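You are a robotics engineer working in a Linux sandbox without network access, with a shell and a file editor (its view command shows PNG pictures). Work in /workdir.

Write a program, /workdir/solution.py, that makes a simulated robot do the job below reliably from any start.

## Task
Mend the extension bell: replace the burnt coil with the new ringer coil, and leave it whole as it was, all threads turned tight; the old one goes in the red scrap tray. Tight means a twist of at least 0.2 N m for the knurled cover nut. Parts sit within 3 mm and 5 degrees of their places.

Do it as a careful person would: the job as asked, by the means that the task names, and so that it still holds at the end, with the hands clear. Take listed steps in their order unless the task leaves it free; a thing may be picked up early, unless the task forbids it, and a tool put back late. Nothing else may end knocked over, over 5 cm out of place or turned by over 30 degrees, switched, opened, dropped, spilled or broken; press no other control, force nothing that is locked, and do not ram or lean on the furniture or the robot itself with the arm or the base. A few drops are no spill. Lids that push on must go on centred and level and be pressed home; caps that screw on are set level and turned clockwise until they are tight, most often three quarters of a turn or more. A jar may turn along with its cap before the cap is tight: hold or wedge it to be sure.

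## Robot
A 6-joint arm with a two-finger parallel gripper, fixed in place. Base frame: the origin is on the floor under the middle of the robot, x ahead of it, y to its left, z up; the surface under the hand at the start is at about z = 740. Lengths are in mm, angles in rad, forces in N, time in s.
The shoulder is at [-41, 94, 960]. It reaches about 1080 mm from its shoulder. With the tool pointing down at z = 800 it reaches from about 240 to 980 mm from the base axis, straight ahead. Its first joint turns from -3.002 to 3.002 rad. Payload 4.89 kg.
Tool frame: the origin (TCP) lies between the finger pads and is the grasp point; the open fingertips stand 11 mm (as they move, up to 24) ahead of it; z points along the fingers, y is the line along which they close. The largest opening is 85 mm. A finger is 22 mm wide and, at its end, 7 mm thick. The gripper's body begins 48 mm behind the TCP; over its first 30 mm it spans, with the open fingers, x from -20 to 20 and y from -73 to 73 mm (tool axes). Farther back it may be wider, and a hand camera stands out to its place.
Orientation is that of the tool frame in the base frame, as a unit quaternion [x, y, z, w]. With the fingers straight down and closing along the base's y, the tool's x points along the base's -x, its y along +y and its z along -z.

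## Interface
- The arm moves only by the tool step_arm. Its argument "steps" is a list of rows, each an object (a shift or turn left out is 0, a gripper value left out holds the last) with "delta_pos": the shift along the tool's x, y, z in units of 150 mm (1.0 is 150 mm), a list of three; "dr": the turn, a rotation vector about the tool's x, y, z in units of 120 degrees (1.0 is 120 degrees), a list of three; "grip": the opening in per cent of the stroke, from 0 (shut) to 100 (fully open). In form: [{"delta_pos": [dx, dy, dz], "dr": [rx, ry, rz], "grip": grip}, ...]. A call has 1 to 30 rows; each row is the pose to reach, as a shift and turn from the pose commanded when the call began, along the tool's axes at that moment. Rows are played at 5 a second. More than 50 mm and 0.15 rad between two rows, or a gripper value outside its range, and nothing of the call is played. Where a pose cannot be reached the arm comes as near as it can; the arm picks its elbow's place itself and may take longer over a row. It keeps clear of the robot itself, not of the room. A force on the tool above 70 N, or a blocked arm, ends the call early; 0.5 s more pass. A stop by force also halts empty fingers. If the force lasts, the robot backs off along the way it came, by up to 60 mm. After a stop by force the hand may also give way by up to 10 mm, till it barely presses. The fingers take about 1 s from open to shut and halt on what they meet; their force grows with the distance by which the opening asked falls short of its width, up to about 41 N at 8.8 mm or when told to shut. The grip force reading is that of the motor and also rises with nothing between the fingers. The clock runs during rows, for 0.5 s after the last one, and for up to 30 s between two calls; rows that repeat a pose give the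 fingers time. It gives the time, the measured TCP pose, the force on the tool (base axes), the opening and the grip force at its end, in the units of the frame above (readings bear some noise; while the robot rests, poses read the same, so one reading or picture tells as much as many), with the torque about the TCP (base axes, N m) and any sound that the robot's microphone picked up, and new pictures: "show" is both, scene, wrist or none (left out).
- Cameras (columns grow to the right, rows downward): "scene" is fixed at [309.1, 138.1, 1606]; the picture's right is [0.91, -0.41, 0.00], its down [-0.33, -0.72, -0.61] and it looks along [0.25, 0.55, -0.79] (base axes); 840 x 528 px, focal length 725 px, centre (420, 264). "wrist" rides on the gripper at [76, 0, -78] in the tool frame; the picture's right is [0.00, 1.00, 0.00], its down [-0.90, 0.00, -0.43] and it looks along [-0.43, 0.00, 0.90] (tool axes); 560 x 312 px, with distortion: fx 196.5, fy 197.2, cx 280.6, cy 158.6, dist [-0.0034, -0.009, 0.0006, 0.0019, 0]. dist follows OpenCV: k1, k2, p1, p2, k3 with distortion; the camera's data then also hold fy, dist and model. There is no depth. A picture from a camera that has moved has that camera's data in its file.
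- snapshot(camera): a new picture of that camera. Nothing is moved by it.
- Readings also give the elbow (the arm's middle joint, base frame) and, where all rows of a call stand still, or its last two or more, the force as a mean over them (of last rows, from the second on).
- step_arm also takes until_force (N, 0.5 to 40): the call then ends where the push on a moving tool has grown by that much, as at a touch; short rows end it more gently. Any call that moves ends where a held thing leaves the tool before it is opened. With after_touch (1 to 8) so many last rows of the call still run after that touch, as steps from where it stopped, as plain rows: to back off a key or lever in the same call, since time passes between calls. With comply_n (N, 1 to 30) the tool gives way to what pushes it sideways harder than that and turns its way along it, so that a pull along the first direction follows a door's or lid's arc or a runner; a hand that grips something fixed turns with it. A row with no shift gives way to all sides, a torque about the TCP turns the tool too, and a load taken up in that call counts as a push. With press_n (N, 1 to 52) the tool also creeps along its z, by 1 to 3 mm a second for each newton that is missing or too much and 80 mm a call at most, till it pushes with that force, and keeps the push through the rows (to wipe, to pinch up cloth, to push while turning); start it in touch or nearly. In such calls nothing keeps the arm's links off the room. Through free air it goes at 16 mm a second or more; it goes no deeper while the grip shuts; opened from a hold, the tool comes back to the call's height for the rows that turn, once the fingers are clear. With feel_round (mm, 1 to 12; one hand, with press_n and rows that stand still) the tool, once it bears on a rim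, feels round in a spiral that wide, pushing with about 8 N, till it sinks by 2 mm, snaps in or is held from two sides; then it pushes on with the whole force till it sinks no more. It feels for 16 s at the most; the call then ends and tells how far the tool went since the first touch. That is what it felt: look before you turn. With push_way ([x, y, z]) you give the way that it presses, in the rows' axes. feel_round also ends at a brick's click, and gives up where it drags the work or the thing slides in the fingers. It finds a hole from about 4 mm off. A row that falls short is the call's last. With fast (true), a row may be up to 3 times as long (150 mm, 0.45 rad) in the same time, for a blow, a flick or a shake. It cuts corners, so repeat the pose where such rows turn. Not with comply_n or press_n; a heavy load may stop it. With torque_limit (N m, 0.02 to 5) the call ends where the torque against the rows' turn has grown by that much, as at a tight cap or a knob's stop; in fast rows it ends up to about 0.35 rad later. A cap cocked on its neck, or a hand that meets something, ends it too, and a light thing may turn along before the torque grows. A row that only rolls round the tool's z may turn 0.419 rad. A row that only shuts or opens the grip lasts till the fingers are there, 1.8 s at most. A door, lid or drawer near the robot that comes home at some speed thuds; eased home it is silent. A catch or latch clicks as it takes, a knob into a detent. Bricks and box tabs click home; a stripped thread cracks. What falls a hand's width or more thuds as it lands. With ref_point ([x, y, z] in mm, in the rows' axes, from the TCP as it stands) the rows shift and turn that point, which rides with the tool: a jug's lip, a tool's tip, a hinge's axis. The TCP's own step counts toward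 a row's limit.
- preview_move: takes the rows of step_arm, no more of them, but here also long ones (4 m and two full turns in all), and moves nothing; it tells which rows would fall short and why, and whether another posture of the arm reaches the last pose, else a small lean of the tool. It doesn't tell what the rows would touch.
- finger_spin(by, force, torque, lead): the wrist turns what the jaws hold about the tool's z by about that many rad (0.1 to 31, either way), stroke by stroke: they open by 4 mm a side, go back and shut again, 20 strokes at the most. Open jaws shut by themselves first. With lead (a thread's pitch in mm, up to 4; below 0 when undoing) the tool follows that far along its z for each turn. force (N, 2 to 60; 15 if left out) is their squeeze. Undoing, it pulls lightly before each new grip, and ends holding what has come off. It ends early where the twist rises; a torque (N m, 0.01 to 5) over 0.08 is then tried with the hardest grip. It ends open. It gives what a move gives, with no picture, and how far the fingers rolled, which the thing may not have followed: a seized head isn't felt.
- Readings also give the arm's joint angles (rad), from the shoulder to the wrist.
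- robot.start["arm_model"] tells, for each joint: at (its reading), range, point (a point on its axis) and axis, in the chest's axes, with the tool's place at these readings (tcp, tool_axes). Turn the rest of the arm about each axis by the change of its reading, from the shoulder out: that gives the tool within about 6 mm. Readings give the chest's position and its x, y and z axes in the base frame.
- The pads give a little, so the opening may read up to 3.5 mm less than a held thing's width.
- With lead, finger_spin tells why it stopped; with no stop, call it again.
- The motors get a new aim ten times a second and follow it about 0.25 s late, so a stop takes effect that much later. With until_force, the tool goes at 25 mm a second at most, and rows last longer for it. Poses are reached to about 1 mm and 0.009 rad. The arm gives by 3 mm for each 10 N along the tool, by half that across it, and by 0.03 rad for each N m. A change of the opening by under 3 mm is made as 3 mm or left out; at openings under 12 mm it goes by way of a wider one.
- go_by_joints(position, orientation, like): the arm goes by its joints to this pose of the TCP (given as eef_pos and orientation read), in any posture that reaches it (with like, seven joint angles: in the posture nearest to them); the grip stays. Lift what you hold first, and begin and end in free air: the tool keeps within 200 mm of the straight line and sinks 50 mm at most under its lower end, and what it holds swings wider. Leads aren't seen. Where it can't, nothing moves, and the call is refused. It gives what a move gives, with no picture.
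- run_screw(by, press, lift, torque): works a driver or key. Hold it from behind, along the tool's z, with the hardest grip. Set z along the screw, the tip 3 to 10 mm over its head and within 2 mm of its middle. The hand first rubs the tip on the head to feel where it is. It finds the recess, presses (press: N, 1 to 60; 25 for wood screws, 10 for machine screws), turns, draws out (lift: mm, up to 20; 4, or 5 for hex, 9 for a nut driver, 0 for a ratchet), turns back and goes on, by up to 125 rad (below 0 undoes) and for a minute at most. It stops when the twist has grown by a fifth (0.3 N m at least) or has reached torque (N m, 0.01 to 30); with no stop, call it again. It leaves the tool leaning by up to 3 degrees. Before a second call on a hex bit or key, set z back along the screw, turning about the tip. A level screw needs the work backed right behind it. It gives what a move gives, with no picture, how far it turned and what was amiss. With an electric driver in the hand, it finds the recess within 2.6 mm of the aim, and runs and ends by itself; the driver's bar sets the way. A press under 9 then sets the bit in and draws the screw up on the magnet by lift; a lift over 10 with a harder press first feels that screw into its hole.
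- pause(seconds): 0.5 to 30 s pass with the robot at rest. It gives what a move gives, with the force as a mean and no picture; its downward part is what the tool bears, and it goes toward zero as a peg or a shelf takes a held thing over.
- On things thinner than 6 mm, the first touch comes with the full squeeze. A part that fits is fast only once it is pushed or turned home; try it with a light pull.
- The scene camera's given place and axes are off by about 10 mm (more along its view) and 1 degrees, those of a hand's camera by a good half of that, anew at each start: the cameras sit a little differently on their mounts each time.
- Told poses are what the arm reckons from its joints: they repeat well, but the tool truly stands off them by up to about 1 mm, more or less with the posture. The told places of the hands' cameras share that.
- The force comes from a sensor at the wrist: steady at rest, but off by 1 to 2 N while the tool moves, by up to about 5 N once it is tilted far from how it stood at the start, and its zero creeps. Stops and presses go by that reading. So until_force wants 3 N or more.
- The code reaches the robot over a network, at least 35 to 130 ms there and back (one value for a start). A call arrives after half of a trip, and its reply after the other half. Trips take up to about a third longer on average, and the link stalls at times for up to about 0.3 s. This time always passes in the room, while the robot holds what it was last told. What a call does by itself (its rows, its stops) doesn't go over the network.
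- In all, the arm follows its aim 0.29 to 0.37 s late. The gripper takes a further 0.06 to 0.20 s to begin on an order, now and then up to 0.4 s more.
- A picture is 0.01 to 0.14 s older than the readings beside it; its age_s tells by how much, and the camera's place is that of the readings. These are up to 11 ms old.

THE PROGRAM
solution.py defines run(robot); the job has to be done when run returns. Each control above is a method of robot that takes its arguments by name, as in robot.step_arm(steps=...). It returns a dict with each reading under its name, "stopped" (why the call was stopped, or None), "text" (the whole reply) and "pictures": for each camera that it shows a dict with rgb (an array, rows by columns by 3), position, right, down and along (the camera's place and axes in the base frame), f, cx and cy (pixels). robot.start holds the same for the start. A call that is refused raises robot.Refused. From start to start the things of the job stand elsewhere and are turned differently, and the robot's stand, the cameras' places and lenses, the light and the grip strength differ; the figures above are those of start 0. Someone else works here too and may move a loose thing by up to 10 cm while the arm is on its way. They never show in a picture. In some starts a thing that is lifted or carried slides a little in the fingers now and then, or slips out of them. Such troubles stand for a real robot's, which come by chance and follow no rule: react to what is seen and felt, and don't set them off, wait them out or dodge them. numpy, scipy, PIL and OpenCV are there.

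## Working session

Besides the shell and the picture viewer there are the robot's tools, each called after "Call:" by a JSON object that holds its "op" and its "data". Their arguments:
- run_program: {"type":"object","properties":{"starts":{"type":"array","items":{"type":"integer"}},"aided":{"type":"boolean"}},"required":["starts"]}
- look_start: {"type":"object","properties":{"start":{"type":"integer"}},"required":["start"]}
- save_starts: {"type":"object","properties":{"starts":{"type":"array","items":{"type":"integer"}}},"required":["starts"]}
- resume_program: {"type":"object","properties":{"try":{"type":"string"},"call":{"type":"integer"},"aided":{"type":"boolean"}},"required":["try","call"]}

Start 0 reads:
t: 0.0
eef_pos: [253.1, 403.4, 1082.0]
orientation: [0.0, 1.0, 0.0, 0.0]
force: [0.0, 0.0, 0.0]
ft_torque: [0.0, 0.0, 0.0]
gripper_width: 85.3
grasp_force: 0.0
joint angles: [0.82, -0.145, 0.0, 1.861, 1.716, 1.571, 0.82]
elbow: [13.1, -40.1, 1380.9]
chest position: [0.0, -0.0, 960.2]
chest axes: [[1.0, 0.0, 0.0], [0.0, 1.0, 0.0], [0.0, 0.0, 1.0]]
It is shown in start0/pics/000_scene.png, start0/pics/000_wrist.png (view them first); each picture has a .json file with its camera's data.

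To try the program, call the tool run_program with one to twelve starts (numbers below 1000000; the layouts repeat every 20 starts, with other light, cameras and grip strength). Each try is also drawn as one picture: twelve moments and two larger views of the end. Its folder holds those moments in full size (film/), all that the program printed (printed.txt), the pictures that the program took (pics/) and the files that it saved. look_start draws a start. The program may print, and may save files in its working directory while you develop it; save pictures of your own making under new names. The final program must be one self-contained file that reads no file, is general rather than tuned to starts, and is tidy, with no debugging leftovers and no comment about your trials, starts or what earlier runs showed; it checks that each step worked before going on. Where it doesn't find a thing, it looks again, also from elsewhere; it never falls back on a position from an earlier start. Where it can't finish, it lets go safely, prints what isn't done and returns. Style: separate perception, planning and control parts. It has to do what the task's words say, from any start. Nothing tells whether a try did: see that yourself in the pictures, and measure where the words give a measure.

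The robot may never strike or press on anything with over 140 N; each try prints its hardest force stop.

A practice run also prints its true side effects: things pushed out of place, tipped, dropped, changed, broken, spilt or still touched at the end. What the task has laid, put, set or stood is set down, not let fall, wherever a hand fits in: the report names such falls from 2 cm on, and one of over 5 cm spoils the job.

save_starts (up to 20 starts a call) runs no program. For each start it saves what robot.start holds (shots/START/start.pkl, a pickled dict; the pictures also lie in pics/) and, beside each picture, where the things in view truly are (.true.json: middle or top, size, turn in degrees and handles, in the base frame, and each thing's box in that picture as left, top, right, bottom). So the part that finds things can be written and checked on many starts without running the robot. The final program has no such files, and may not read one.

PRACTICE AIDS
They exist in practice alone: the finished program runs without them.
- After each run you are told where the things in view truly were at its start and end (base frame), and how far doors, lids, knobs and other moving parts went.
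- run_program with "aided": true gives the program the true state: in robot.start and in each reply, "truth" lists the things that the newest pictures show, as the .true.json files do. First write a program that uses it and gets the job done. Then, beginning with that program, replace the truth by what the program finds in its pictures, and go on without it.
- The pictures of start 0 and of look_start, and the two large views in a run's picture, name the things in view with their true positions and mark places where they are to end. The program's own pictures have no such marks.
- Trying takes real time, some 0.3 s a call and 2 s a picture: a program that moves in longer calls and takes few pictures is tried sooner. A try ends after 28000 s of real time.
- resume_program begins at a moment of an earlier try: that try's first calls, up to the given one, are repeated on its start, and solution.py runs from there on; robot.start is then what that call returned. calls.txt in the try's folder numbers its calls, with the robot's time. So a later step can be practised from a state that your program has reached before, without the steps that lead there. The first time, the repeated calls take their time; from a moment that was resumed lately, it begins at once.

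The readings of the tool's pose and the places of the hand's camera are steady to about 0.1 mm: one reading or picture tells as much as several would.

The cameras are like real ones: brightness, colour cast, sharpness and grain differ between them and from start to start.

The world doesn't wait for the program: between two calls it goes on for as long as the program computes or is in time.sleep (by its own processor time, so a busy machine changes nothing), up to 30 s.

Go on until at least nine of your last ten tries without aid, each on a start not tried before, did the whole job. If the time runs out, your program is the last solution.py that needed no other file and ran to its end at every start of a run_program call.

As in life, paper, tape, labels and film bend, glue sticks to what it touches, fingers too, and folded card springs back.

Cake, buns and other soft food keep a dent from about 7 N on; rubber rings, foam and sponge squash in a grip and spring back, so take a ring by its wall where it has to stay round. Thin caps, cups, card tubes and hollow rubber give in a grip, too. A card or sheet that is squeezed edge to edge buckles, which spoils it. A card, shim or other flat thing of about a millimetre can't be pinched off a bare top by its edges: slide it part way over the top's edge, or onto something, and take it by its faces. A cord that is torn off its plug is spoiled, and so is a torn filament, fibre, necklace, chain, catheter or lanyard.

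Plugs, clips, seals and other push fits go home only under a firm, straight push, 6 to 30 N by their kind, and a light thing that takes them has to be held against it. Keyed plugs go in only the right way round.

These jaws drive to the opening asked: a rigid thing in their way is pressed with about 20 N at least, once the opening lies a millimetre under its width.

```bash
cd /workdir; ls -laR . | head -50; cat start0/pics/*.json
```

```text
.:
total 16
drwxr-xr-x  4 agent agent 4096 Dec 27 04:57 .
drwxr-xr-x 22 root  root  4096 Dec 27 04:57 ..
drwxr-xr-x  2 agent agent 4096 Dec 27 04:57 pics
drwxr-xr-x  3 agent agent 4096 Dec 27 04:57 start0

./pics:
total 8
drwxr-xr-x 2 agent agent 4096 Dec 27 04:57 .
drwxr-xr-x 4 agent agent 4096 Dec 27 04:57 ..

./start0:
total 12
drwxr-xr-x 3 agent agent 4096 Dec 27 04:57 .
drwxr-xr-x 4 agent agent 4096 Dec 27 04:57 ..
drwxr-xr-x 2 agent agent 4096 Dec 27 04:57 pics

./start0/pics:
total 868
drwxr-xr-x 2 agent agent   4096 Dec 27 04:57 .
drwxr-xr-x 3 agent agent   4096 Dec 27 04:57 ..
-rw-r--r-- 1 agent agent    196 Jan  1  1970 000_scene.json
-rw-r--r-- 1 agent agent 663668 Jan  1  1970 000_scene.png
-rw-r--r-- 1 agent agent    269 Jan  1  1970 000_wrist.json
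-rw-r--r-- 1 agent agent 202788 Jan  1  1970 000_wrist.png
{"position": [309.1, 138.1, 1606.0], "right": [0.9114, -0.4115, 0.0], "down": [-0.3269, -0.7241, -0.6073], "along": [0.2499, 0.5535, -0.7945], "f": 725.3, "cx": 420.0, "cy": 264.0, "age_s": 0.117}{"position": [177.1, 403.6, 1160.6], "right": [0.0005, 1.0, 0.0013], "down": [0.9023, -0.001, 0.4311], "along": [0.4311, 0.001, -0.9024], "f": 196.5, "cx": 280.6, "cy": 158.6, "fy": 197.2, "dist": [-0.0034, -0.009, 0.0006, 0.0019, 0], "model": "radial", "age_s": 0.035}
```

View /workdir/start0/pics/000_scene.png

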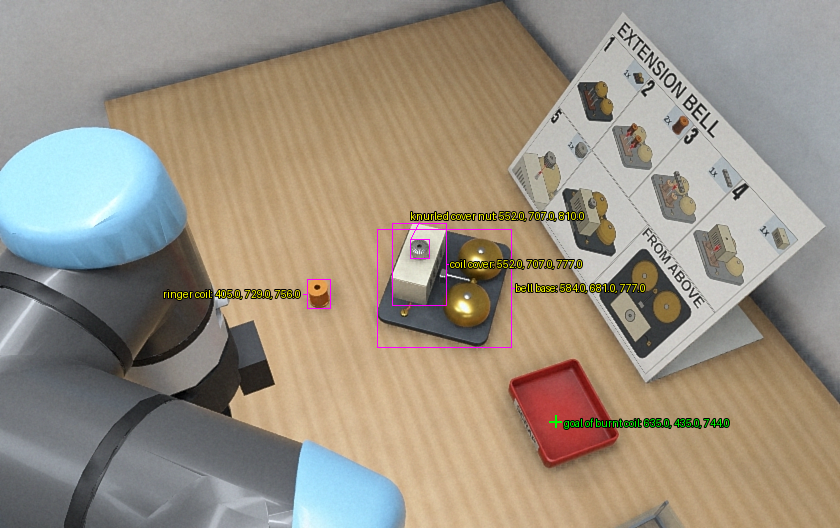

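View /workdir/start0/pics/000_wrist.png

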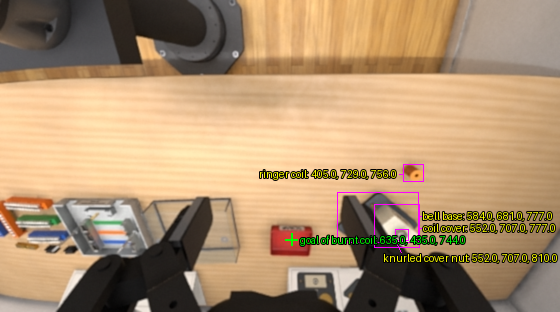

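Call:
{"op": "save_starts", "data": {"starts": [0,1,2,3,4,5,6,7,8,9,10,11,12,13,14,15,16,17,18,19]}}

```text
shots/0: start.pkl, pics/000_scene.true.json, pics/000_wrist.true.json
shots/1: start.pkl, pics/000_scene.true.json, pics/000_wrist.true.json
shots/2: start.pkl, pics/000_scene.true.json, pics/000_wrist.true.json
shots/3: start.pkl, pics/000_scene.true.json, pics/000_wrist.true.json
shots/4: start.pkl, pics/000_scene.true.json, pics/000_wrist.true.json
shots/5: start.pkl, pics/000_scene.true.json, pics/000_wrist.true.json
shots/6: start.pkl, pics/000_scene.true.json, pics/000_wrist.true.json
shots/7: start.pkl, pics/000_scene.true.json, pics/000_wrist.true.json
shots/8: start.pkl, pics/000_scene.true.json, pics/000_wrist.true.json
shots/9: start.pkl, pics/000_scene.true.json, pics/000_wrist.true.json
shots/10: start.pkl, pics/000_scene.true.json, pics/000_wrist.true.json
shots/11: start.pkl, pics/000_scene.true.json, pics/000_wrist.true.json
shots/12: start.pkl, pics/000_scene.true.json, pics/000_wrist.true.json
shots/13: start.pkl, pics/000_scene.true.json, pics/000_wrist.true.json
shots/14: start.pkl, pics/000_scene.true.json, pics/000_wrist.true.json
shots/15: start.pkl, pics/000_scene.true.json, pics/000_wrist.true.json
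shots/16: start.pkl, pics/000_scene.true.json, pics/000_wrist.true.json
shots/17: start.pkl, pics/000_scene.true.json, pics/000_wrist.true.json
shots/18: start.pkl, pics/000_scene.true.json, pics/000_wrist.true.json
shots/19: start.pkl, pics/000_scene.true.json, pics/000_wrist.true.json
```

```bash
cd /workdir; python3 -c "
from PIL import Image
im=Image.open('start0/pics/000_scene.png'); print(im.size)
im.crop((490,0,840,400)).resize((1400,1600),Image.LANCZOS).save('/tmp/card.png')
"; nproc; free -g; python3 -c "import cv2,scipy,numpy;print(cv2.__version__,scipy.__version__,numpy.__version__)"; pip list 2>/dev/null
```

```text
(840, 528)
2
               total        used        free      shared  buff/cache   available
Mem:               3           0           3           0           0           3
Swap:              0           0           0
4.12.0 1.16.1 2.3.5
```

View /tmp/card.png

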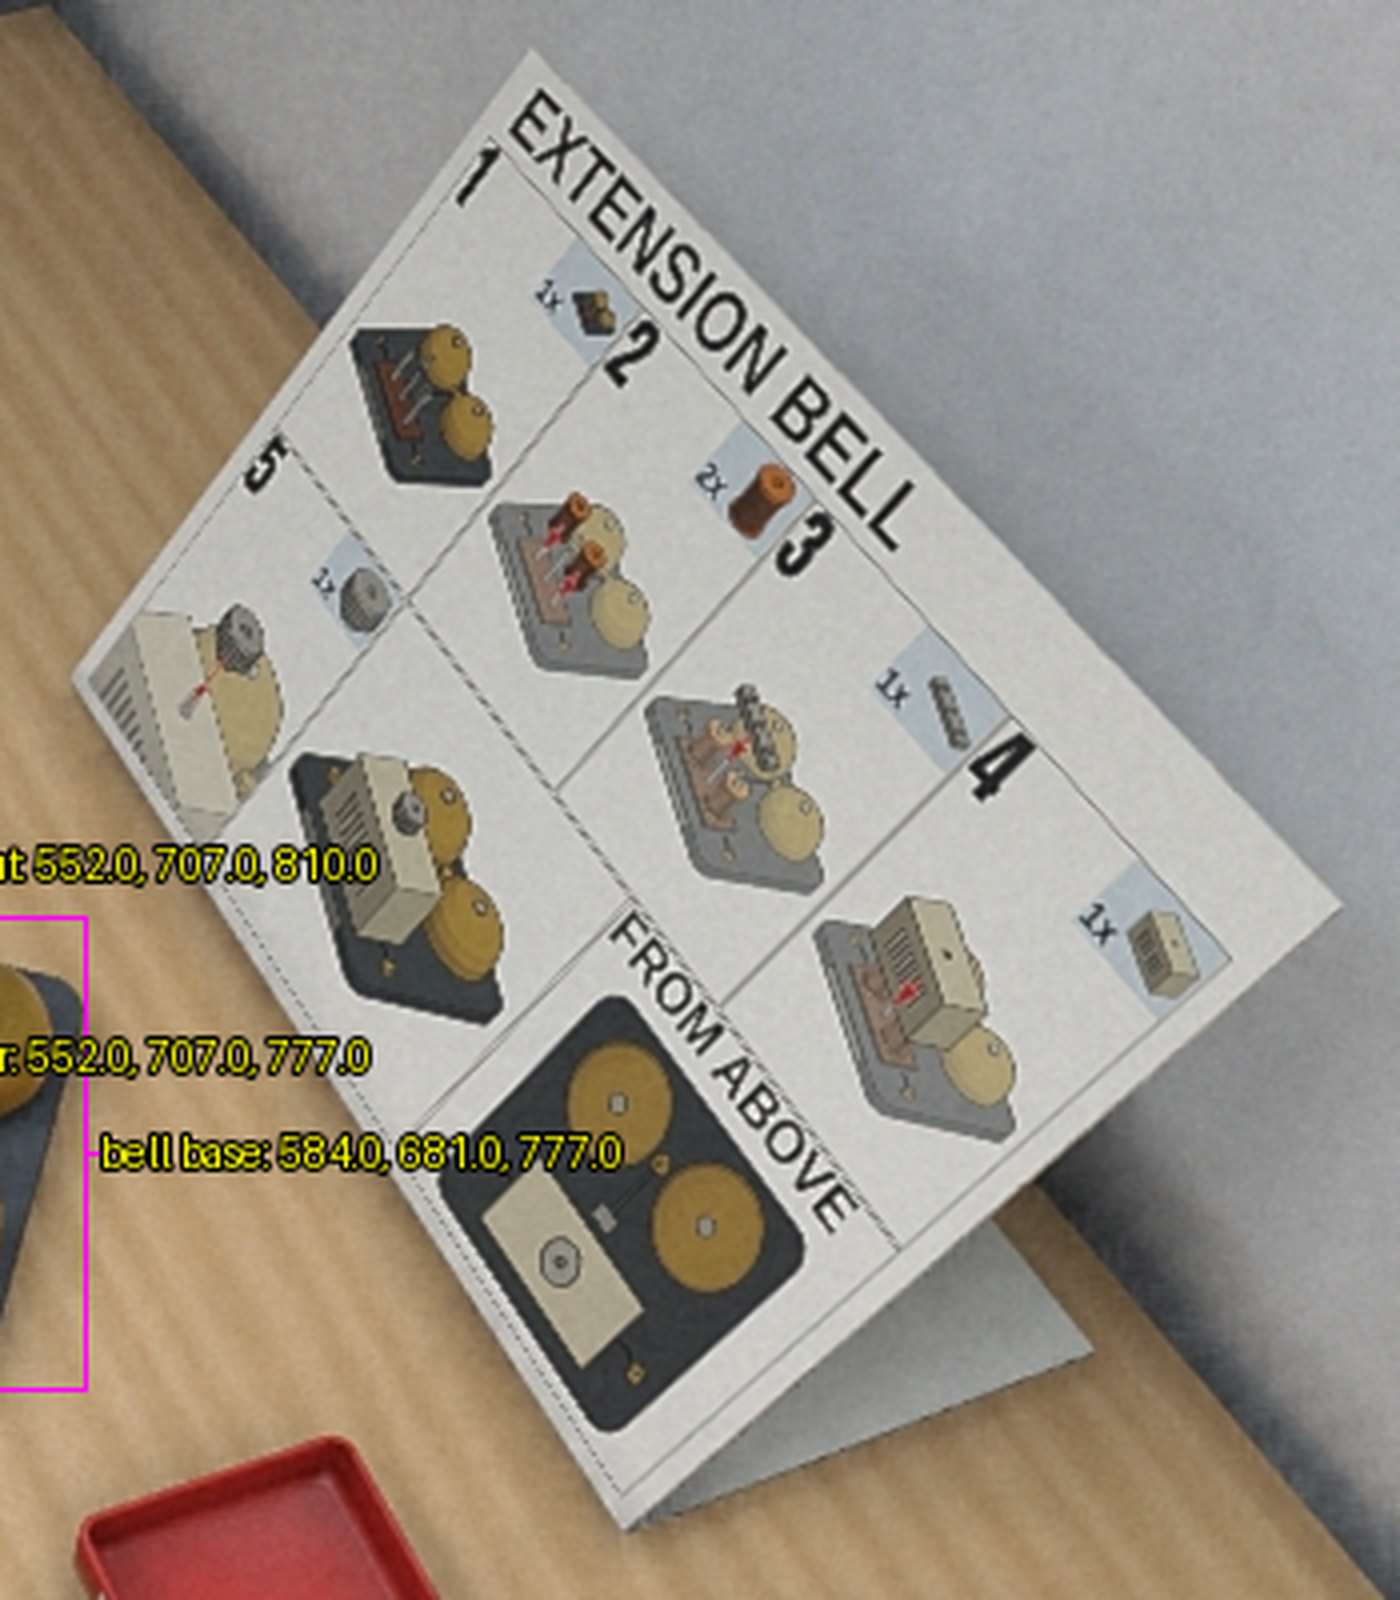

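```bash
cd /workdir; ls -R shots/0; cat shots/0/pics/*.true.json; python3 -c "
import pickle
d=pickle.load(open('shots/0/start.pkl','rb'))
for k,v in d.items():
    if k!='pictures': print(k,':',v)
for k,v in d['pictures'].items(): print(k,{a:b for a,b in v.items() if a!='rgb'})
"
```

```text
shots/0:
pics
start.pkl

shots/0/pics:
000_scene.json
000_scene.png
000_scene.true.json
000_wrist.json
000_wrist.png
000_wrist.true.json
{"time_s": 0.0, "things": [{"name": "bell base", "centre": [584.0, 681.0, 777.0], "size": [180.0, 160.0, 74.0], "yaw": -130.0, "tilt": 0, "foot_top_z": [740.0, 814.0], "box": [377, 229, 511, 347]}, {"name": "ringer coil", "centre": [405.0, 729.0, 756.0], "size": [28.0, 28.0, 32.0], "yaw": 148.0, "tilt": 0, "foot_top_z": [740.0, 772.0], "box": [307, 279, 330, 308]}, {"name": "coil cover", "centre": [552.0, 707.0, 777.0], "size": [102.0, 50.0, 49.0], "yaw": -130.0, "tilt": 0, "foot_top_z": [753.0, 802.0], "box": [392, 223, 446, 305]}, {"name": "knurled cover nut", "centre": [552.0, 707.0, 810.0], "size": [26.0, 26.0, 16.0], "yaw": -130.0, "tilt": 0, "foot_top_z": [802.0, 818.0], "box": [410, 239, 429, 258]}, {"name": "red scrap tray", "top": [635.0, 435.0, 744.0], "size": [108.0, 88.0], "yaw": -93.0}]}{"time_s": 0.0, "things": [{"name": "bell base", "centre": [584.0, 681.0, 777.0], "size": [180.0, 160.0, 74.0], "yaw": -130.0, "tilt": 0, "foot_top_z": [740.0, 814.0], "box": [337, 192, 418, 242]}, {"name": "ringer coil", "centre": [405.0, 729.0, 756.0], "size": [28.0, 28.0, 32.0], "yaw": 148.0, "tilt": 0, "foot_top_z": [740.0, 772.0], "box": [403, 164, 423, 181]}, {"name": "coil cover", "centre": [552.0, 707.0, 777.0], "size": [102.0, 50.0, 49.0], "yaw": -130.0, "tilt": 0, "foot_top_z": [753.0, 802.0], "box": [374, 204, 419, 247]}, {"name": "knurled cover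 nut", "centre": [552.0, 707.0, 810.0], "size": [26.0, 26.0, 16.0], "yaw": -130.0, "tilt": 0, "foot_top_z": [802.0, 818.0], "box": [395, 229, 408, 240]}, {"name": "red scrap tray", "top": [635.0, 435.0, 744.0], "size": [108.0, 88.0], "yaw": -93.0}]}stopped : None
text : t: 0.0
eef_pos: [253.1, 403.4, 1082.0]
orientation: [0.0, 1.0, 0.0, 0.0]
force: [0.0, 0.0, 0.0]
ft_torque: [0.0, 0.0, 0.0]
gripper_width: 85.3
grasp_force: 0.0
joint angles: [0.82, -0.145, 0.0, 1.861, 1.716, 1.571, 0.82]
elbow: [13.1, -40.1, 1380.9]
chest position: [0.0, -0.0, 960.2]
chest axes: [[1.0, 0.0, 0.0], [0.0, 1.0, 0.0], [0.0, 0.0, 1.0]]
t : 0.0
eef_pos : [253.1, 403.4, 1082.0]
orientation : [0.0, 1.0, 0.0, 0.0]
force : [0.0, 0.0, 0.0]
ft_torque : [0.0, 0.0, 0.0]
gripper_width : 85.3
grasp_force : 0.0
joint angles : [0.82, -0.145, 0.0, 1.861, 1.716, 1.571, 0.82]
elbow : [13.1, -40.1, 1380.9]
chest position : [0.0, -0.0, 960.2]
chest axes : [[1.0, 0.0, 0.0], [0.0, 1.0, 0.0], [0.0, 0.0, 1.0]]
arm_model : {'at': [0.82013, -0.14521, 0.0, 1.86035, 1.71566, 1.57097, 0.82013], 'range': [[-2.96706, 2.96706], [-1.65806, 1.95477], [0.0, 0.0], [0.03491, 2.86234], [-1.15192, 4.76475], [-2.96706, 2.96706], [-3.05433, 3.05433]], 'point': [[60.0, 0.0, 0.0], [-40.9, 94.1, 0.0], [-40.9, 94.1, 0.0], [13.0, -40.2, 420.5], [277.6, 243.5, 364.1], [184.7, 330.1, 364.1], [252.9, 403.3, 264.1]], 'axis': [[0.0, 0.0, 1.0], [-0.7312, 0.6821, 0.0], [0.0, 0.0, 0.0], [-0.7312, 0.6821, 0.0], [0.7312, -0.6821, 0.0], [-0.6821, -0.7312, -0.0003], [0.0003, 0.0001, -1.0]], 'slides': [False, False, False, False, False, False, False], 'tcp': [253.0, 403.3, 122.1], 'tool_axes': [[-1.0, 0.0001, -0.0003], [0.0001, 1.0, 0.0001], [0.0003, 0.0001, -1.0]]}
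scene {'position': array([ 309.1,  138.1, 1606. ]), 'right': array([ 0.9114, -0.4115,  0.    ]), 'down': array([-0.3269, -0.7241, -0.6073]), 'along': array([ 0.2499,  0.5535, -0.7945]), 'f': 725.3, 'cx': 420.0, 'cy': 264.0, 'age_s': 0.117}
wrist {'position': array([ 177.1,  403.6, 1160.6]), 'right': array([5.0e-04, 1.0e+00, 1.3e-03]), 'down': array([ 0.9023, -0.001 ,  0.4311]), 'along': array([ 0.4311,  0.001 , -0.9024]), 'f': 196.5, 'cx': 280.6, 'cy': 158.6, 'fy': 197.2, 'dist': array([-0.0034, -0.009 ,  0.0006,  0.0019,  0.    ]), 'model': 'radial', 'age_s': 0.035}
```

```bash
cd /workdir; python3 -c "
import pickle,json,numpy as np
from PIL import Image
for g in range(4):
    W=Image.new('RGB',(840*2,528*3))
    for i in range(5):
        s=g*5+i
        d=pickle.load(open(f'shots/{s}/start.pkl','rb'))
        W.paste(Image.fromarray(d['pictures']['scene']['rgb']),((i%2)*840,(i//2)*528))
    W.save(f'/tmp/m{g}.png')
for s in range(20):
    d=pickle.load(open(f'shots/{s}/start.pkl','rb'))
    print(s,d['eef_pos'],d['orientation'],d['pictures']['scene']['position'],d['pictures']['scene']['along'],d['pictures']['scene']['f'],d['pictures']['scene']['rgb'].shape,d['pictures']['wrist']['rgb'].shape,d['pictures']['wrist']['f'], d['chest position'], d['arm_model']['point'][0])
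    seen={}
    for c in ('scene','wrist'):
        for t in json.load(open(f'shots/{s}/pics/000_{c}.true.json'))['things']:
            seen.setdefault(t['name'],[t,[]])[1].append(c[0])
    for n,(t,c) in seen.items(): print('    ',n,t.get('centre',t.get('top')),t['size'],t['yaw'],c)
"
```

```text
0 [253.1, 403.4, 1082.0] [0.0, 1.0, 0.0, 0.0] [ 309.1  138.1 1606. ] [ 0.2499  0.5535 -0.7945] 725.3 (528, 840, 3) (312, 560, 3) 196.5 [0.0, -0.0, 960.2] [60.0, 0.0, 0.0]
     bell base [584.0, 681.0, 777.0] [180.0, 160.0, 74.0] -130.0 ['s', 'w']
     ringer coil [405.0, 729.0, 756.0] [28.0, 28.0, 32.0] 148.0 ['s', 'w']
     coil cover [552.0, 707.0, 777.0] [102.0, 50.0, 49.0] -130.0 ['s', 'w']
     knurled cover nut [552.0, 707.0, 810.0] [26.0, 26.0, 16.0] -130.0 ['s', 'w']
     red scrap tray [635.0, 435.0, 744.0] [108.0, 88.0] -93.0 ['s', 'w']
1 [401.6, 339.4, 1099.4] [0.0, 1.0, 0.0, 0.0] [ 123.4  790.8 1580.6] [ 0.4857 -0.3585 -0.7972] 699.1 (528, 840, 3) (312, 560, 3) 196.5 [-0.0, -0.1, 960.1] [60.0, 0.0, 0.0]
     bell base [467.0, 508.0, 777.0] [180.0, 160.0, 74.0] -125.0 ['s', 'w']
     ringer coil [727.0, 458.0, 756.0] [28.0, 28.0, 32.0] 26.0 ['s', 'w']
     coil cover [434.0, 532.0, 777.0] [102.0, 50.0, 49.0] -125.0 ['s', 'w']
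     knurled cover nut [434.0, 532.0, 810.0] [26.0, 26.0, 16.0] -125.0 ['s', 'w']
     red scrap tray [685.0, 335.0, 744.0] [108.0, 88.0] -93.0 ['s', 'w']
2 [429.3, 462.2, 1073.7] [0.0, 1.0, 0.0, 0.0] [  -3.3 1023.9 1317.1] [ 0.6188 -0.6149 -0.4888] 725.3 (528, 840, 3) (312, 560, 3) 196.5 [-0.1, 0.0, 959.8] [60.0, 0.0, 0.0]
     bell base [488.0, 512.0, 777.0] [180.0, 160.0, 74.0] -89.0 ['s', 'w']
     ringer coil [504.0, 668.0, 756.0] [28.0, 28.0, 32.0] 22.0 ['s', 'w']
     coil cover [447.0, 512.0, 777.0] [102.0, 50.0, 49.0] -89.0 ['s', 'w']
     knurled cover nut [447.0, 512.0, 810.0] [26.0, 26.0, 16.0] -89.0 ['s', 'w']
     red scrap tray [635.0, 335.0, 744.0] [108.0, 88.0] -93.0 ['s', 'w']
     scrap tray [635.0, 335.0, 752.0] [120.0, 100.0, 25.0] -93.0 ['s', 'w']
3 [557.0, 75.8, 1085.9] [0.0, 1.0, 0.0, 0.001] [ 170.8  -50.  1474.2] [ 0.4963  0.6772 -0.5432] 725.3 (528, 840, 3) (312, 560, 3) 196.5 [-0.2, -0.1, 959.8] [60.0, 0.0, 0.0]
     bell base [730.0, 572.0, 777.0] [180.0, 160.0, 74.0] -78.0 ['s', 'w']
     ringer coil [673.0, 712.0, 756.0] [28.0, 28.0, 32.0] 126.0 ['s', 'w']
     coil cover [690.0, 564.0, 777.0] [102.0, 50.0, 49.0] -78.0 ['s', 'w']
     knurled cover nut [690.0, 564.0, 810.0] [26.0, 26.0, 16.0] -78.0 ['s', 'w']
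     red scrap tray [735.0, 285.0, 744.0] [108.0, 88.0] -93.0 ['s', 'w']
     case cover [685.0, 20.0, 778.0] [212.0, 188.0, 76.0] -88.0 ['s', 'w']
     scrap tray [735.0, 285.0, 752.0] [120.0, 100.0, 25.0] -93.0 ['s', 'w']
4 [530.4, 180.9, 1072.5] [0.0, 1.0, 0.0, 0.0] [ 423.6  896.1 1537.8] [ 0.2826 -0.5073 -0.8141] 602.1 (528, 840, 3) (312, 560, 3) 196.5 [-0.1, 0.2, 960.0] [60.0, 0.0, 0.0]
     bell base [714.0, 485.0, 777.0] [180.0, 160.0, 74.0] -75.0 ['s', 'w']
     ringer coil [653.0, 706.0, 756.0] [28.0, 28.0, 32.0] 83.0 ['s', 'w']
     coil cover [675.0, 474.0, 777.0] [102.0, 50.0, 49.0] -75.0 ['s', 'w']
     knurled cover nut [675.0, 474.0, 810.0] [26.0, 26.0, 16.0] -75.0 ['s', 'w']
     red scrap tray [735.0, 285.0, 744.0] [108.0, 88.0] -93.0 ['s', 'w']
     case cover [685.0, 20.0, 778.0] [212.0, 188.0, 76.0] -88.0 ['s', 'w']
     scrap tray [735.0, 285.0, 752.0] [120.0, 100.0, 25.0] -93.0 ['s', 'w']
5 [305.7, 459.2, 1078.3] [-0.001, 1.0, 0.0, 0.0] [  28.  -399.8 1511.1] [ 0.467   0.7192 -0.5145] 725.3 (528, 840, 3) (312, 560, 3) 196.5 [-0.0, 0.1, 959.9] [60.0, 0.0, 0.0]
     bell base [657.0, 481.0, 777.0] [180.0, 160.0, 74.0] -122.0 ['s', 'w']
     ringer coil [656.0, 662.0, 756.0] [28.0, 28.0, 32.0] 29.0 ['s', 'w']
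     coil cover [623.0, 503.0, 777.0] [102.0, 50.0, 49.0] -122.0 ['s', 'w']
     knurled cover nut [623.0, 503.0, 810.0] [26.0, 26.0, 16.0] -122.0 ['s', 'w']
     red scrap tray [685.0, 235.0, 744.0] [108.0, 88.0] -93.0 ['s', 'w']
6 [407.1, 181.1, 1055.0] [0.0, 1.0, 0.0, 0.0] [  50.8 1000.8 1349.9] [ 0.5433 -0.6239 -0.5618] 713.0 (528, 840, 3) (312, 560, 3) 196.5 [-0.1, 0.1, 959.9] [60.0, 0.0, 0.0]
     bell base [513.0, 484.0, 777.0] [180.0, 160.0, 74.0] -133.0 ['s', 'w']
     ringer coil [412.0, 658.0, 756.0] [28.0, 28.0, 32.0] 83.0 ['s', 'w']
     coil cover [483.0, 512.0, 777.0] [102.0, 50.0, 49.0] -133.0 ['s', 'w']
     knurled cover nut [483.0, 512.0, 810.0] [26.0, 26.0, 16.0] -133.0 ['s', 'w']
     red scrap tray [635.0, 285.0, 744.0] [108.0, 88.0] -93.0 ['s', 'w']
     case cover [585.0, 20.0, 778.0] [212.0, 188.0, 76.0] -88.0 ['s', 'w']
     scrap tray [635.0, 285.0, 752.0] [120.0, 100.0, 25.0] -93.0 ['s', 'w']
7 [382.3, 391.8, 997.7] [0.0, 1.0, 0.0, 0.0] [  96.5 1082.1 1537. ] [ 0.4551 -0.5243 -0.7197] 725.2 (528, 840, 3) (312, 560, 3) 196.5 [0.0, -0.2, 960.0] [60.0, 0.0, 0.0]
     bell base [456.0, 727.0, 777.0] [180.0, 160.0, 74.0] -86.0 ['s', 'w']
     ringer coil [575.0, 641.0, 756.0] [28.0, 28.0, 32.0] -93.0 ['s', 'w']
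     coil cover [415.0, 724.0, 777.0] [102.0, 50.0, 49.0] -86.0 ['s', 'w']
     knurled cover nut [415.0, 724.0, 810.0] [26.0, 26.0, 16.0] -86.0 ['s', 'w']
     red scrap tray [635.0, 435.0, 744.0] [108.0, 88.0] -93.0 ['s', 'w']
     scrap tray [635.0, 435.0, 752.0] [120.0, 100.0, 25.0] -93.0 ['s', 'w']
     case cover [585.0, 170.0, 778.0] [212.0, 188.0, 76.0] -88.0 ['s', 'w']
8 [408.0, -344.0, 1066.1] [-0.002, 1.0, 0.0, -0.001] [-269.3 -256.1 1306.8] [ 0.78   -0.3947 -0.4856] 725.3 (528, 840, 3) (312, 560, 3) 196.5 [-0.1, -0.1, 960.0] [60.0, 0.0, 0.0]
     bell base [423.0, -702.0, 777.0] [180.0, 160.0, 74.0] -178.0 ['s', 'w']
     ringer coil [248.0, -598.0, 756.0] [28.0, 28.0, 32.0] -92.0 ['s', 'w']
     coil cover [422.0, -661.0, 777.0] [102.0, 50.0, 49.0] -178.0 ['s', 'w']
     knurled cover nut [422.0, -661.0, 810.0] [26.0, 26.0, 16.0] -178.0 ['s', 'w']
     red scrap tray [185.0, -685.0, 744.0] [108.0, 88.0] 177.0 ['s', 'w']
9 [431.4, 270.1, 1001.8] [0.0, 1.0, 0.0, 0.0] [ 298.6  903.  1555.9] [ 0.3546 -0.4657 -0.8108] 700.7 (528, 840, 3) (312, 560, 3) 196.5 [-0.3, 0.3, 960.2] [60.0, 0.0, 0.0]
     bell base [586.0, 609.0, 777.0] [180.0, 160.0, 74.0] -113.0 ['s', 'w']
     ringer coil [572.0, 460.0, 756.0] [28.0, 28.0, 32.0] -11.0 ['s', 'w']
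     coil cover [548.0, 625.0, 777.0] [102.0, 50.0, 49.0] -113.0 ['s', 'w']
     knurled cover nut [548.0, 625.0, 810.0] [26.0, 26.0, 16.0] -113.0 ['s', 'w']
     red scrap tray [635.0, 335.0, 744.0] [108.0, 88.0] -93.0 ['s', 'w']
     scrap tray [635.0, 335.0, 752.0] [120.0, 100.0, 25.0] -93.0 ['s', 'w']
     case cover [585.0, 70.0, 778.0] [212.0, 188.0, 76.0] -88.0 ['s', 'w']
10 [393.4, 413.8, 1074.1] [0.001, 1.0, -0.001, -0.001] [ 453.6 -138.6 1405.8] [ 0.2105  0.7435 -0.6347] 711.3 (528, 840, 3) (312, 560, 3) 196.5 [0.2, -0.1, 959.9] [60.0, 0.0, 0.0]
     bell base [670.0, 525.0, 777.0] [180.0, 160.0, 74.0] -106.0 ['s', 'w']
     ringer coil [705.0, 704.0, 756.0] [28.0, 28.0, 32.0] -13.0 ['s', 'w']
     coil cover [630.0, 536.0, 777.0] [102.0, 50.0, 49.0] -106.0 ['s', 'w']
     knurled cover nut [630.0, 536.0, 810.0] [26.0, 26.0, 16.0] -106.0 ['s', 'w']
     red scrap tray [735.0, 285.0, 744.0] [108.0, 88.0] -93.0 ['s', 'w']
11 [430.5, -426.4, 1014.8] [0.0, 1.0, 0.001, -0.001] [-256.5 -652.3 1427.2] [ 0.7609  0.2476 -0.5998] 725.3 (528, 840, 3) (312, 560, 3) 196.5 [0.0, 0.1, 959.9] [60.0, 0.0, 0.0]
     bell base [401.0, -428.0, 777.0] [180.0, 160.0, 74.0] -83.0 ['s', 'w']
     ringer coil [738.0, -400.0, 756.0] [28.0, 28.0, 32.0] 80.0 ['s', 'w']
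     coil cover [361.0, -434.0, 777.0] [102.0, 50.0, 49.0] -83.0 ['s', 'w']
     knurled cover nut [360.0, -434.0, 810.0] [26.0, 26.0, 16.0] -83.0 ['s', 'w']
     red scrap tray [332.0, -707.0, 744.0] [108.0, 88.0] -138.0 ['s', 'w']
     bell leaflet [583.0, -692.0, 873.0] [420.0, 193.0, 265.0] -136.0 ['s', 'w']
     scrap tray [332.0, -707.0, 752.0] [120.0, 100.0, 25.0] -138.0 ['s', 'w']
12 [190.7, 398.7, 1006.4] [0.0, 1.0, 0.0, 0.0] [ 109.6 -507.9 1595.2] [ 0.2887  0.7677 -0.5721] 725.3 (528, 840, 3) (312, 560, 3) 196.5 [0.0, 0.2, 960.0] [60.0, 0.0, 0.0]
     bell base [446.0, 492.0, 777.0] [180.0, 160.0, 74.0] -51.0 ['s', 'w']
     ringer coil [675.0, 474.0, 756.0] [28.0, 28.0, 32.0] 72.0 ['s', 'w']
     coil cover [414.0, 467.0, 777.0] [102.0, 50.0, 49.0] -51.0 ['s', 'w']
     knurled cover nut [414.0, 467.0, 810.0] [26.0, 26.0, 16.0] -51.0 ['s', 'w']
     red scrap tray [635.0, 235.0, 744.0] [108.0, 88.0] -93.0 ['s', 'w']
13 [281.5, 546.6, 1000.8] [-0.001, 1.0, 0.0, 0.0] [ 411.6  -40.9 1490.8] [ 0.2822  0.6645 -0.692 ] 725.3 (528, 840, 3) (312, 560, 3) 196.5 [0.2, -0.0, 960.0] [60.0, 0.0, 0.0]
     bell base [567.0, 620.0, 777.0] [180.0, 160.0, 74.0] -44.0 ['s', 'w']
     ringer coil [570.0, 812.0, 756.0] [28.0, 28.0, 32.0] -107.0 ['s', 'w']
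     coil cover [538.0, 591.0, 777.0] [102.0, 50.0, 49.0] -44.0 ['s', 'w']
     knurled cover nut [538.0, 591.0, 810.0] [26.0, 26.0, 16.0] -44.0 ['s', 'w']
     red scrap tray [735.0, 335.0, 744.0] [108.0, 88.0] -93.0 ['s', 'w']
14 [100.1, 523.8, 1001.7] [0.0, 1.0, -0.001, 0.001] [ 189.8 -262.8 1344.9] [ 0.2772  0.8099 -0.5169] 725.3 (528, 840, 3) (312, 560, 3) 196.5 [-0.0, -0.0, 960.0] [60.0, 0.0, 0.0]
     bell base [521.0, 458.0, 777.0] [180.0, 160.0, 74.0] -125.0 ['s', 'w']
     ringer coil [362.0, 663.0, 756.0] [28.0, 28.0, 32.0] -30.0 ['s', 'w']
     coil cover [487.0, 482.0, 777.0] [102.0, 50.0, 49.0] -125.0 ['s', 'w']
     knurled cover nut [487.0, 482.0, 810.0] [26.0, 26.0, 16.0] -125.0 ['s', 'w']
     red scrap tray [635.0, 235.0, 744.0] [108.0, 88.0] -93.0 ['s', 'w']
15 [608.7, -139.4, 1039.9] [-0.001, 1.0, 0.0, 0.0] [ 212.1  717.  1516.8] [ 0.3661 -0.5727 -0.7335] 584.0 (528, 840, 3) (312, 560, 3) 196.5 [-0.1, 0.0, 959.9] [60.0, 0.0, 0.0]
     bell base [508.0, 223.0, 777.0] [180.0, 160.0, 74.0] -86.0 ['s', 'w']
     ringer coil [491.0, 495.0, 756.0] [28.0, 28.0, 32.0] 146.0 ['s', 'w']
     coil cover [467.0, 220.0, 777.0] [102.0, 50.0, 49.0] -86.0 ['s', 'w']
     knurled cover nut [467.0, 220.0, 810.0] [26.0, 26.0, 16.0] -86.0 ['s', 'w']
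     red scrap tray [735.0, 135.0, 744.0] [108.0, 88.0] -93.0 ['s', 'w']
     case cover [685.0, -130.0, 778.0] [212.0, 188.0, 76.0] -88.0 ['s', 'w']
     distribution case [680.0, -385.0, 789.0] [212.0, 188.0, 98.0] -90.0 ['s', 'w']
     scrap tray [735.0, 135.0, 752.0] [120.0, 100.0, 25.0] -93.0 ['s', 'w']
16 [337.7, 466.2, 1002.6] [-0.001, 1.0, 0.0, -0.001] [ 264.   -80.1 1416.6] [ 0.3126  0.7042 -0.6375] 725.3 (528, 840, 3) (312, 560, 3) 196.5 [0.0, 0.1, 960.1] [60.0, 0.0, 0.0]
     bell base [567.0, 500.0, 777.0] [180.0, 160.0, 74.0] -130.0 ['s', 'w']
     ringer coil [669.0, 705.0, 756.0] [28.0, 28.0, 32.0] -23.0 ['s', 'w']
     coil cover [535.0, 527.0, 777.0] [102.0, 50.0, 49.0] -130.0 ['s', 'w']
     knurled cover nut [535.0, 527.0, 810.0] [26.0, 26.0, 16.0] -130.0 ['s', 'w']
     red scrap tray [635.0, 285.0, 744.0] [108.0, 88.0] -93.0 ['s', 'w']
     scrap tray [635.0, 285.0, 752.0] [120.0, 100.0, 25.0] -93.0 ['s', 'w']
17 [384.4, 320.1, 1089.4] [0.0, 1.0, 0.001, 0.001] [ 194.8 1013.4 1588.3] [ 0.3308 -0.4819 -0.8114] 654.2 (528, 840, 3) (312, 560, 3) 196.5 [-0.0, 0.1, 960.0] [60.0, 0.0, 0.0]
     bell base [420.0, 705.0, 777.0] [180.0, 160.0, 74.0] -81.0 ['s', 'w']
     ringer coil [555.0, 622.0, 756.0] [28.0, 28.0, 32.0] 39.0 ['s', 'w']
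     coil cover [379.0, 699.0, 777.0] [102.0, 50.0, 49.0] -81.0 ['s', 'w']
     knurled cover nut [379.0, 699.0, 810.0] [26.0, 26.0, 16.0] -81.0 ['s', 'w']
     red scrap tray [635.0, 435.0, 744.0] [108.0, 88.0] -93.0 ['s', 'w']
     case cover [585.0, 170.0, 778.0] [212.0, 188.0, 76.0] -88.0 ['s', 'w']
     scrap tray [635.0, 435.0, 752.0] [120.0, 100.0, 25.0] -93.0 ['s', 'w']
18 [438.2, -393.8, 1056.9] [0.0, 1.0, 0.0, 0.0] [ 152.5  401.8 1437.6] [ 0.5348 -0.5563 -0.636 ] 725.3 (528, 840, 3) (312, 560, 3) 196.5 [-0.1, -0.0, 960.0] [60.0, 0.0, 0.0]
     bell base [630.0, -29.0, 777.0] [180.0, 160.0, 74.0] -48.0 ['s', 'w']
     ringer coil [641.0, 202.0, 756.0] [28.0, 28.0, 32.0] -1.0 ['s', 'w']
     coil cover [600.0, -57.0, 777.0] [102.0, 50.0, 49.0] -48.0 ['s', 'w']
     knurled cover nut [600.0, -57.0, 810.0] [26.0, 26.0, 16.0] -48.0 ['s', 'w']
     red scrap tray [685.0, -315.0, 744.0] [108.0, 88.0] -93.0 ['s', 'w']
     case cover [635.0, -580.0, 778.0] [212.0, 188.0, 76.0] -88.0 ['s', 'w']
     scrap tray [685.0, -315.0, 752.0] [120.0, 100.0, 25.0] -93.0 ['s', 'w']
19 [519.5, -168.2, 1021.3] [-0.001, 1.0, -0.001, 0.0] [ 214.2 -812.  1435.7] [ 0.4241  0.6547 -0.6257] 725.3 (528, 840, 3) (312, 560, 3) 196.5 [-0.2, 0.0, 959.9] [60.0, 0.0, 0.0]
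     bell base [509.0, -278.0, 777.0] [180.0, 160.0, 74.0] -38.0 ['s', 'w']
     ringer coil [615.0, -15.0, 756.0] [28.0, 28.0, 32.0] -2.0 ['s', 'w']
     coil cover [484.0, -311.0, 777.0] [102.0, 50.0, 49.0] -38.0 ['s', 'w']
     knurled cover nut [484.0, -311.0, 810.0] [26.0, 26.0, 16.0] -38.0 ['s', 'w']
     red scrap tray [785.0, -415.0, 744.0] [108.0, 88.0] -93.0 ['s', 'w']
```

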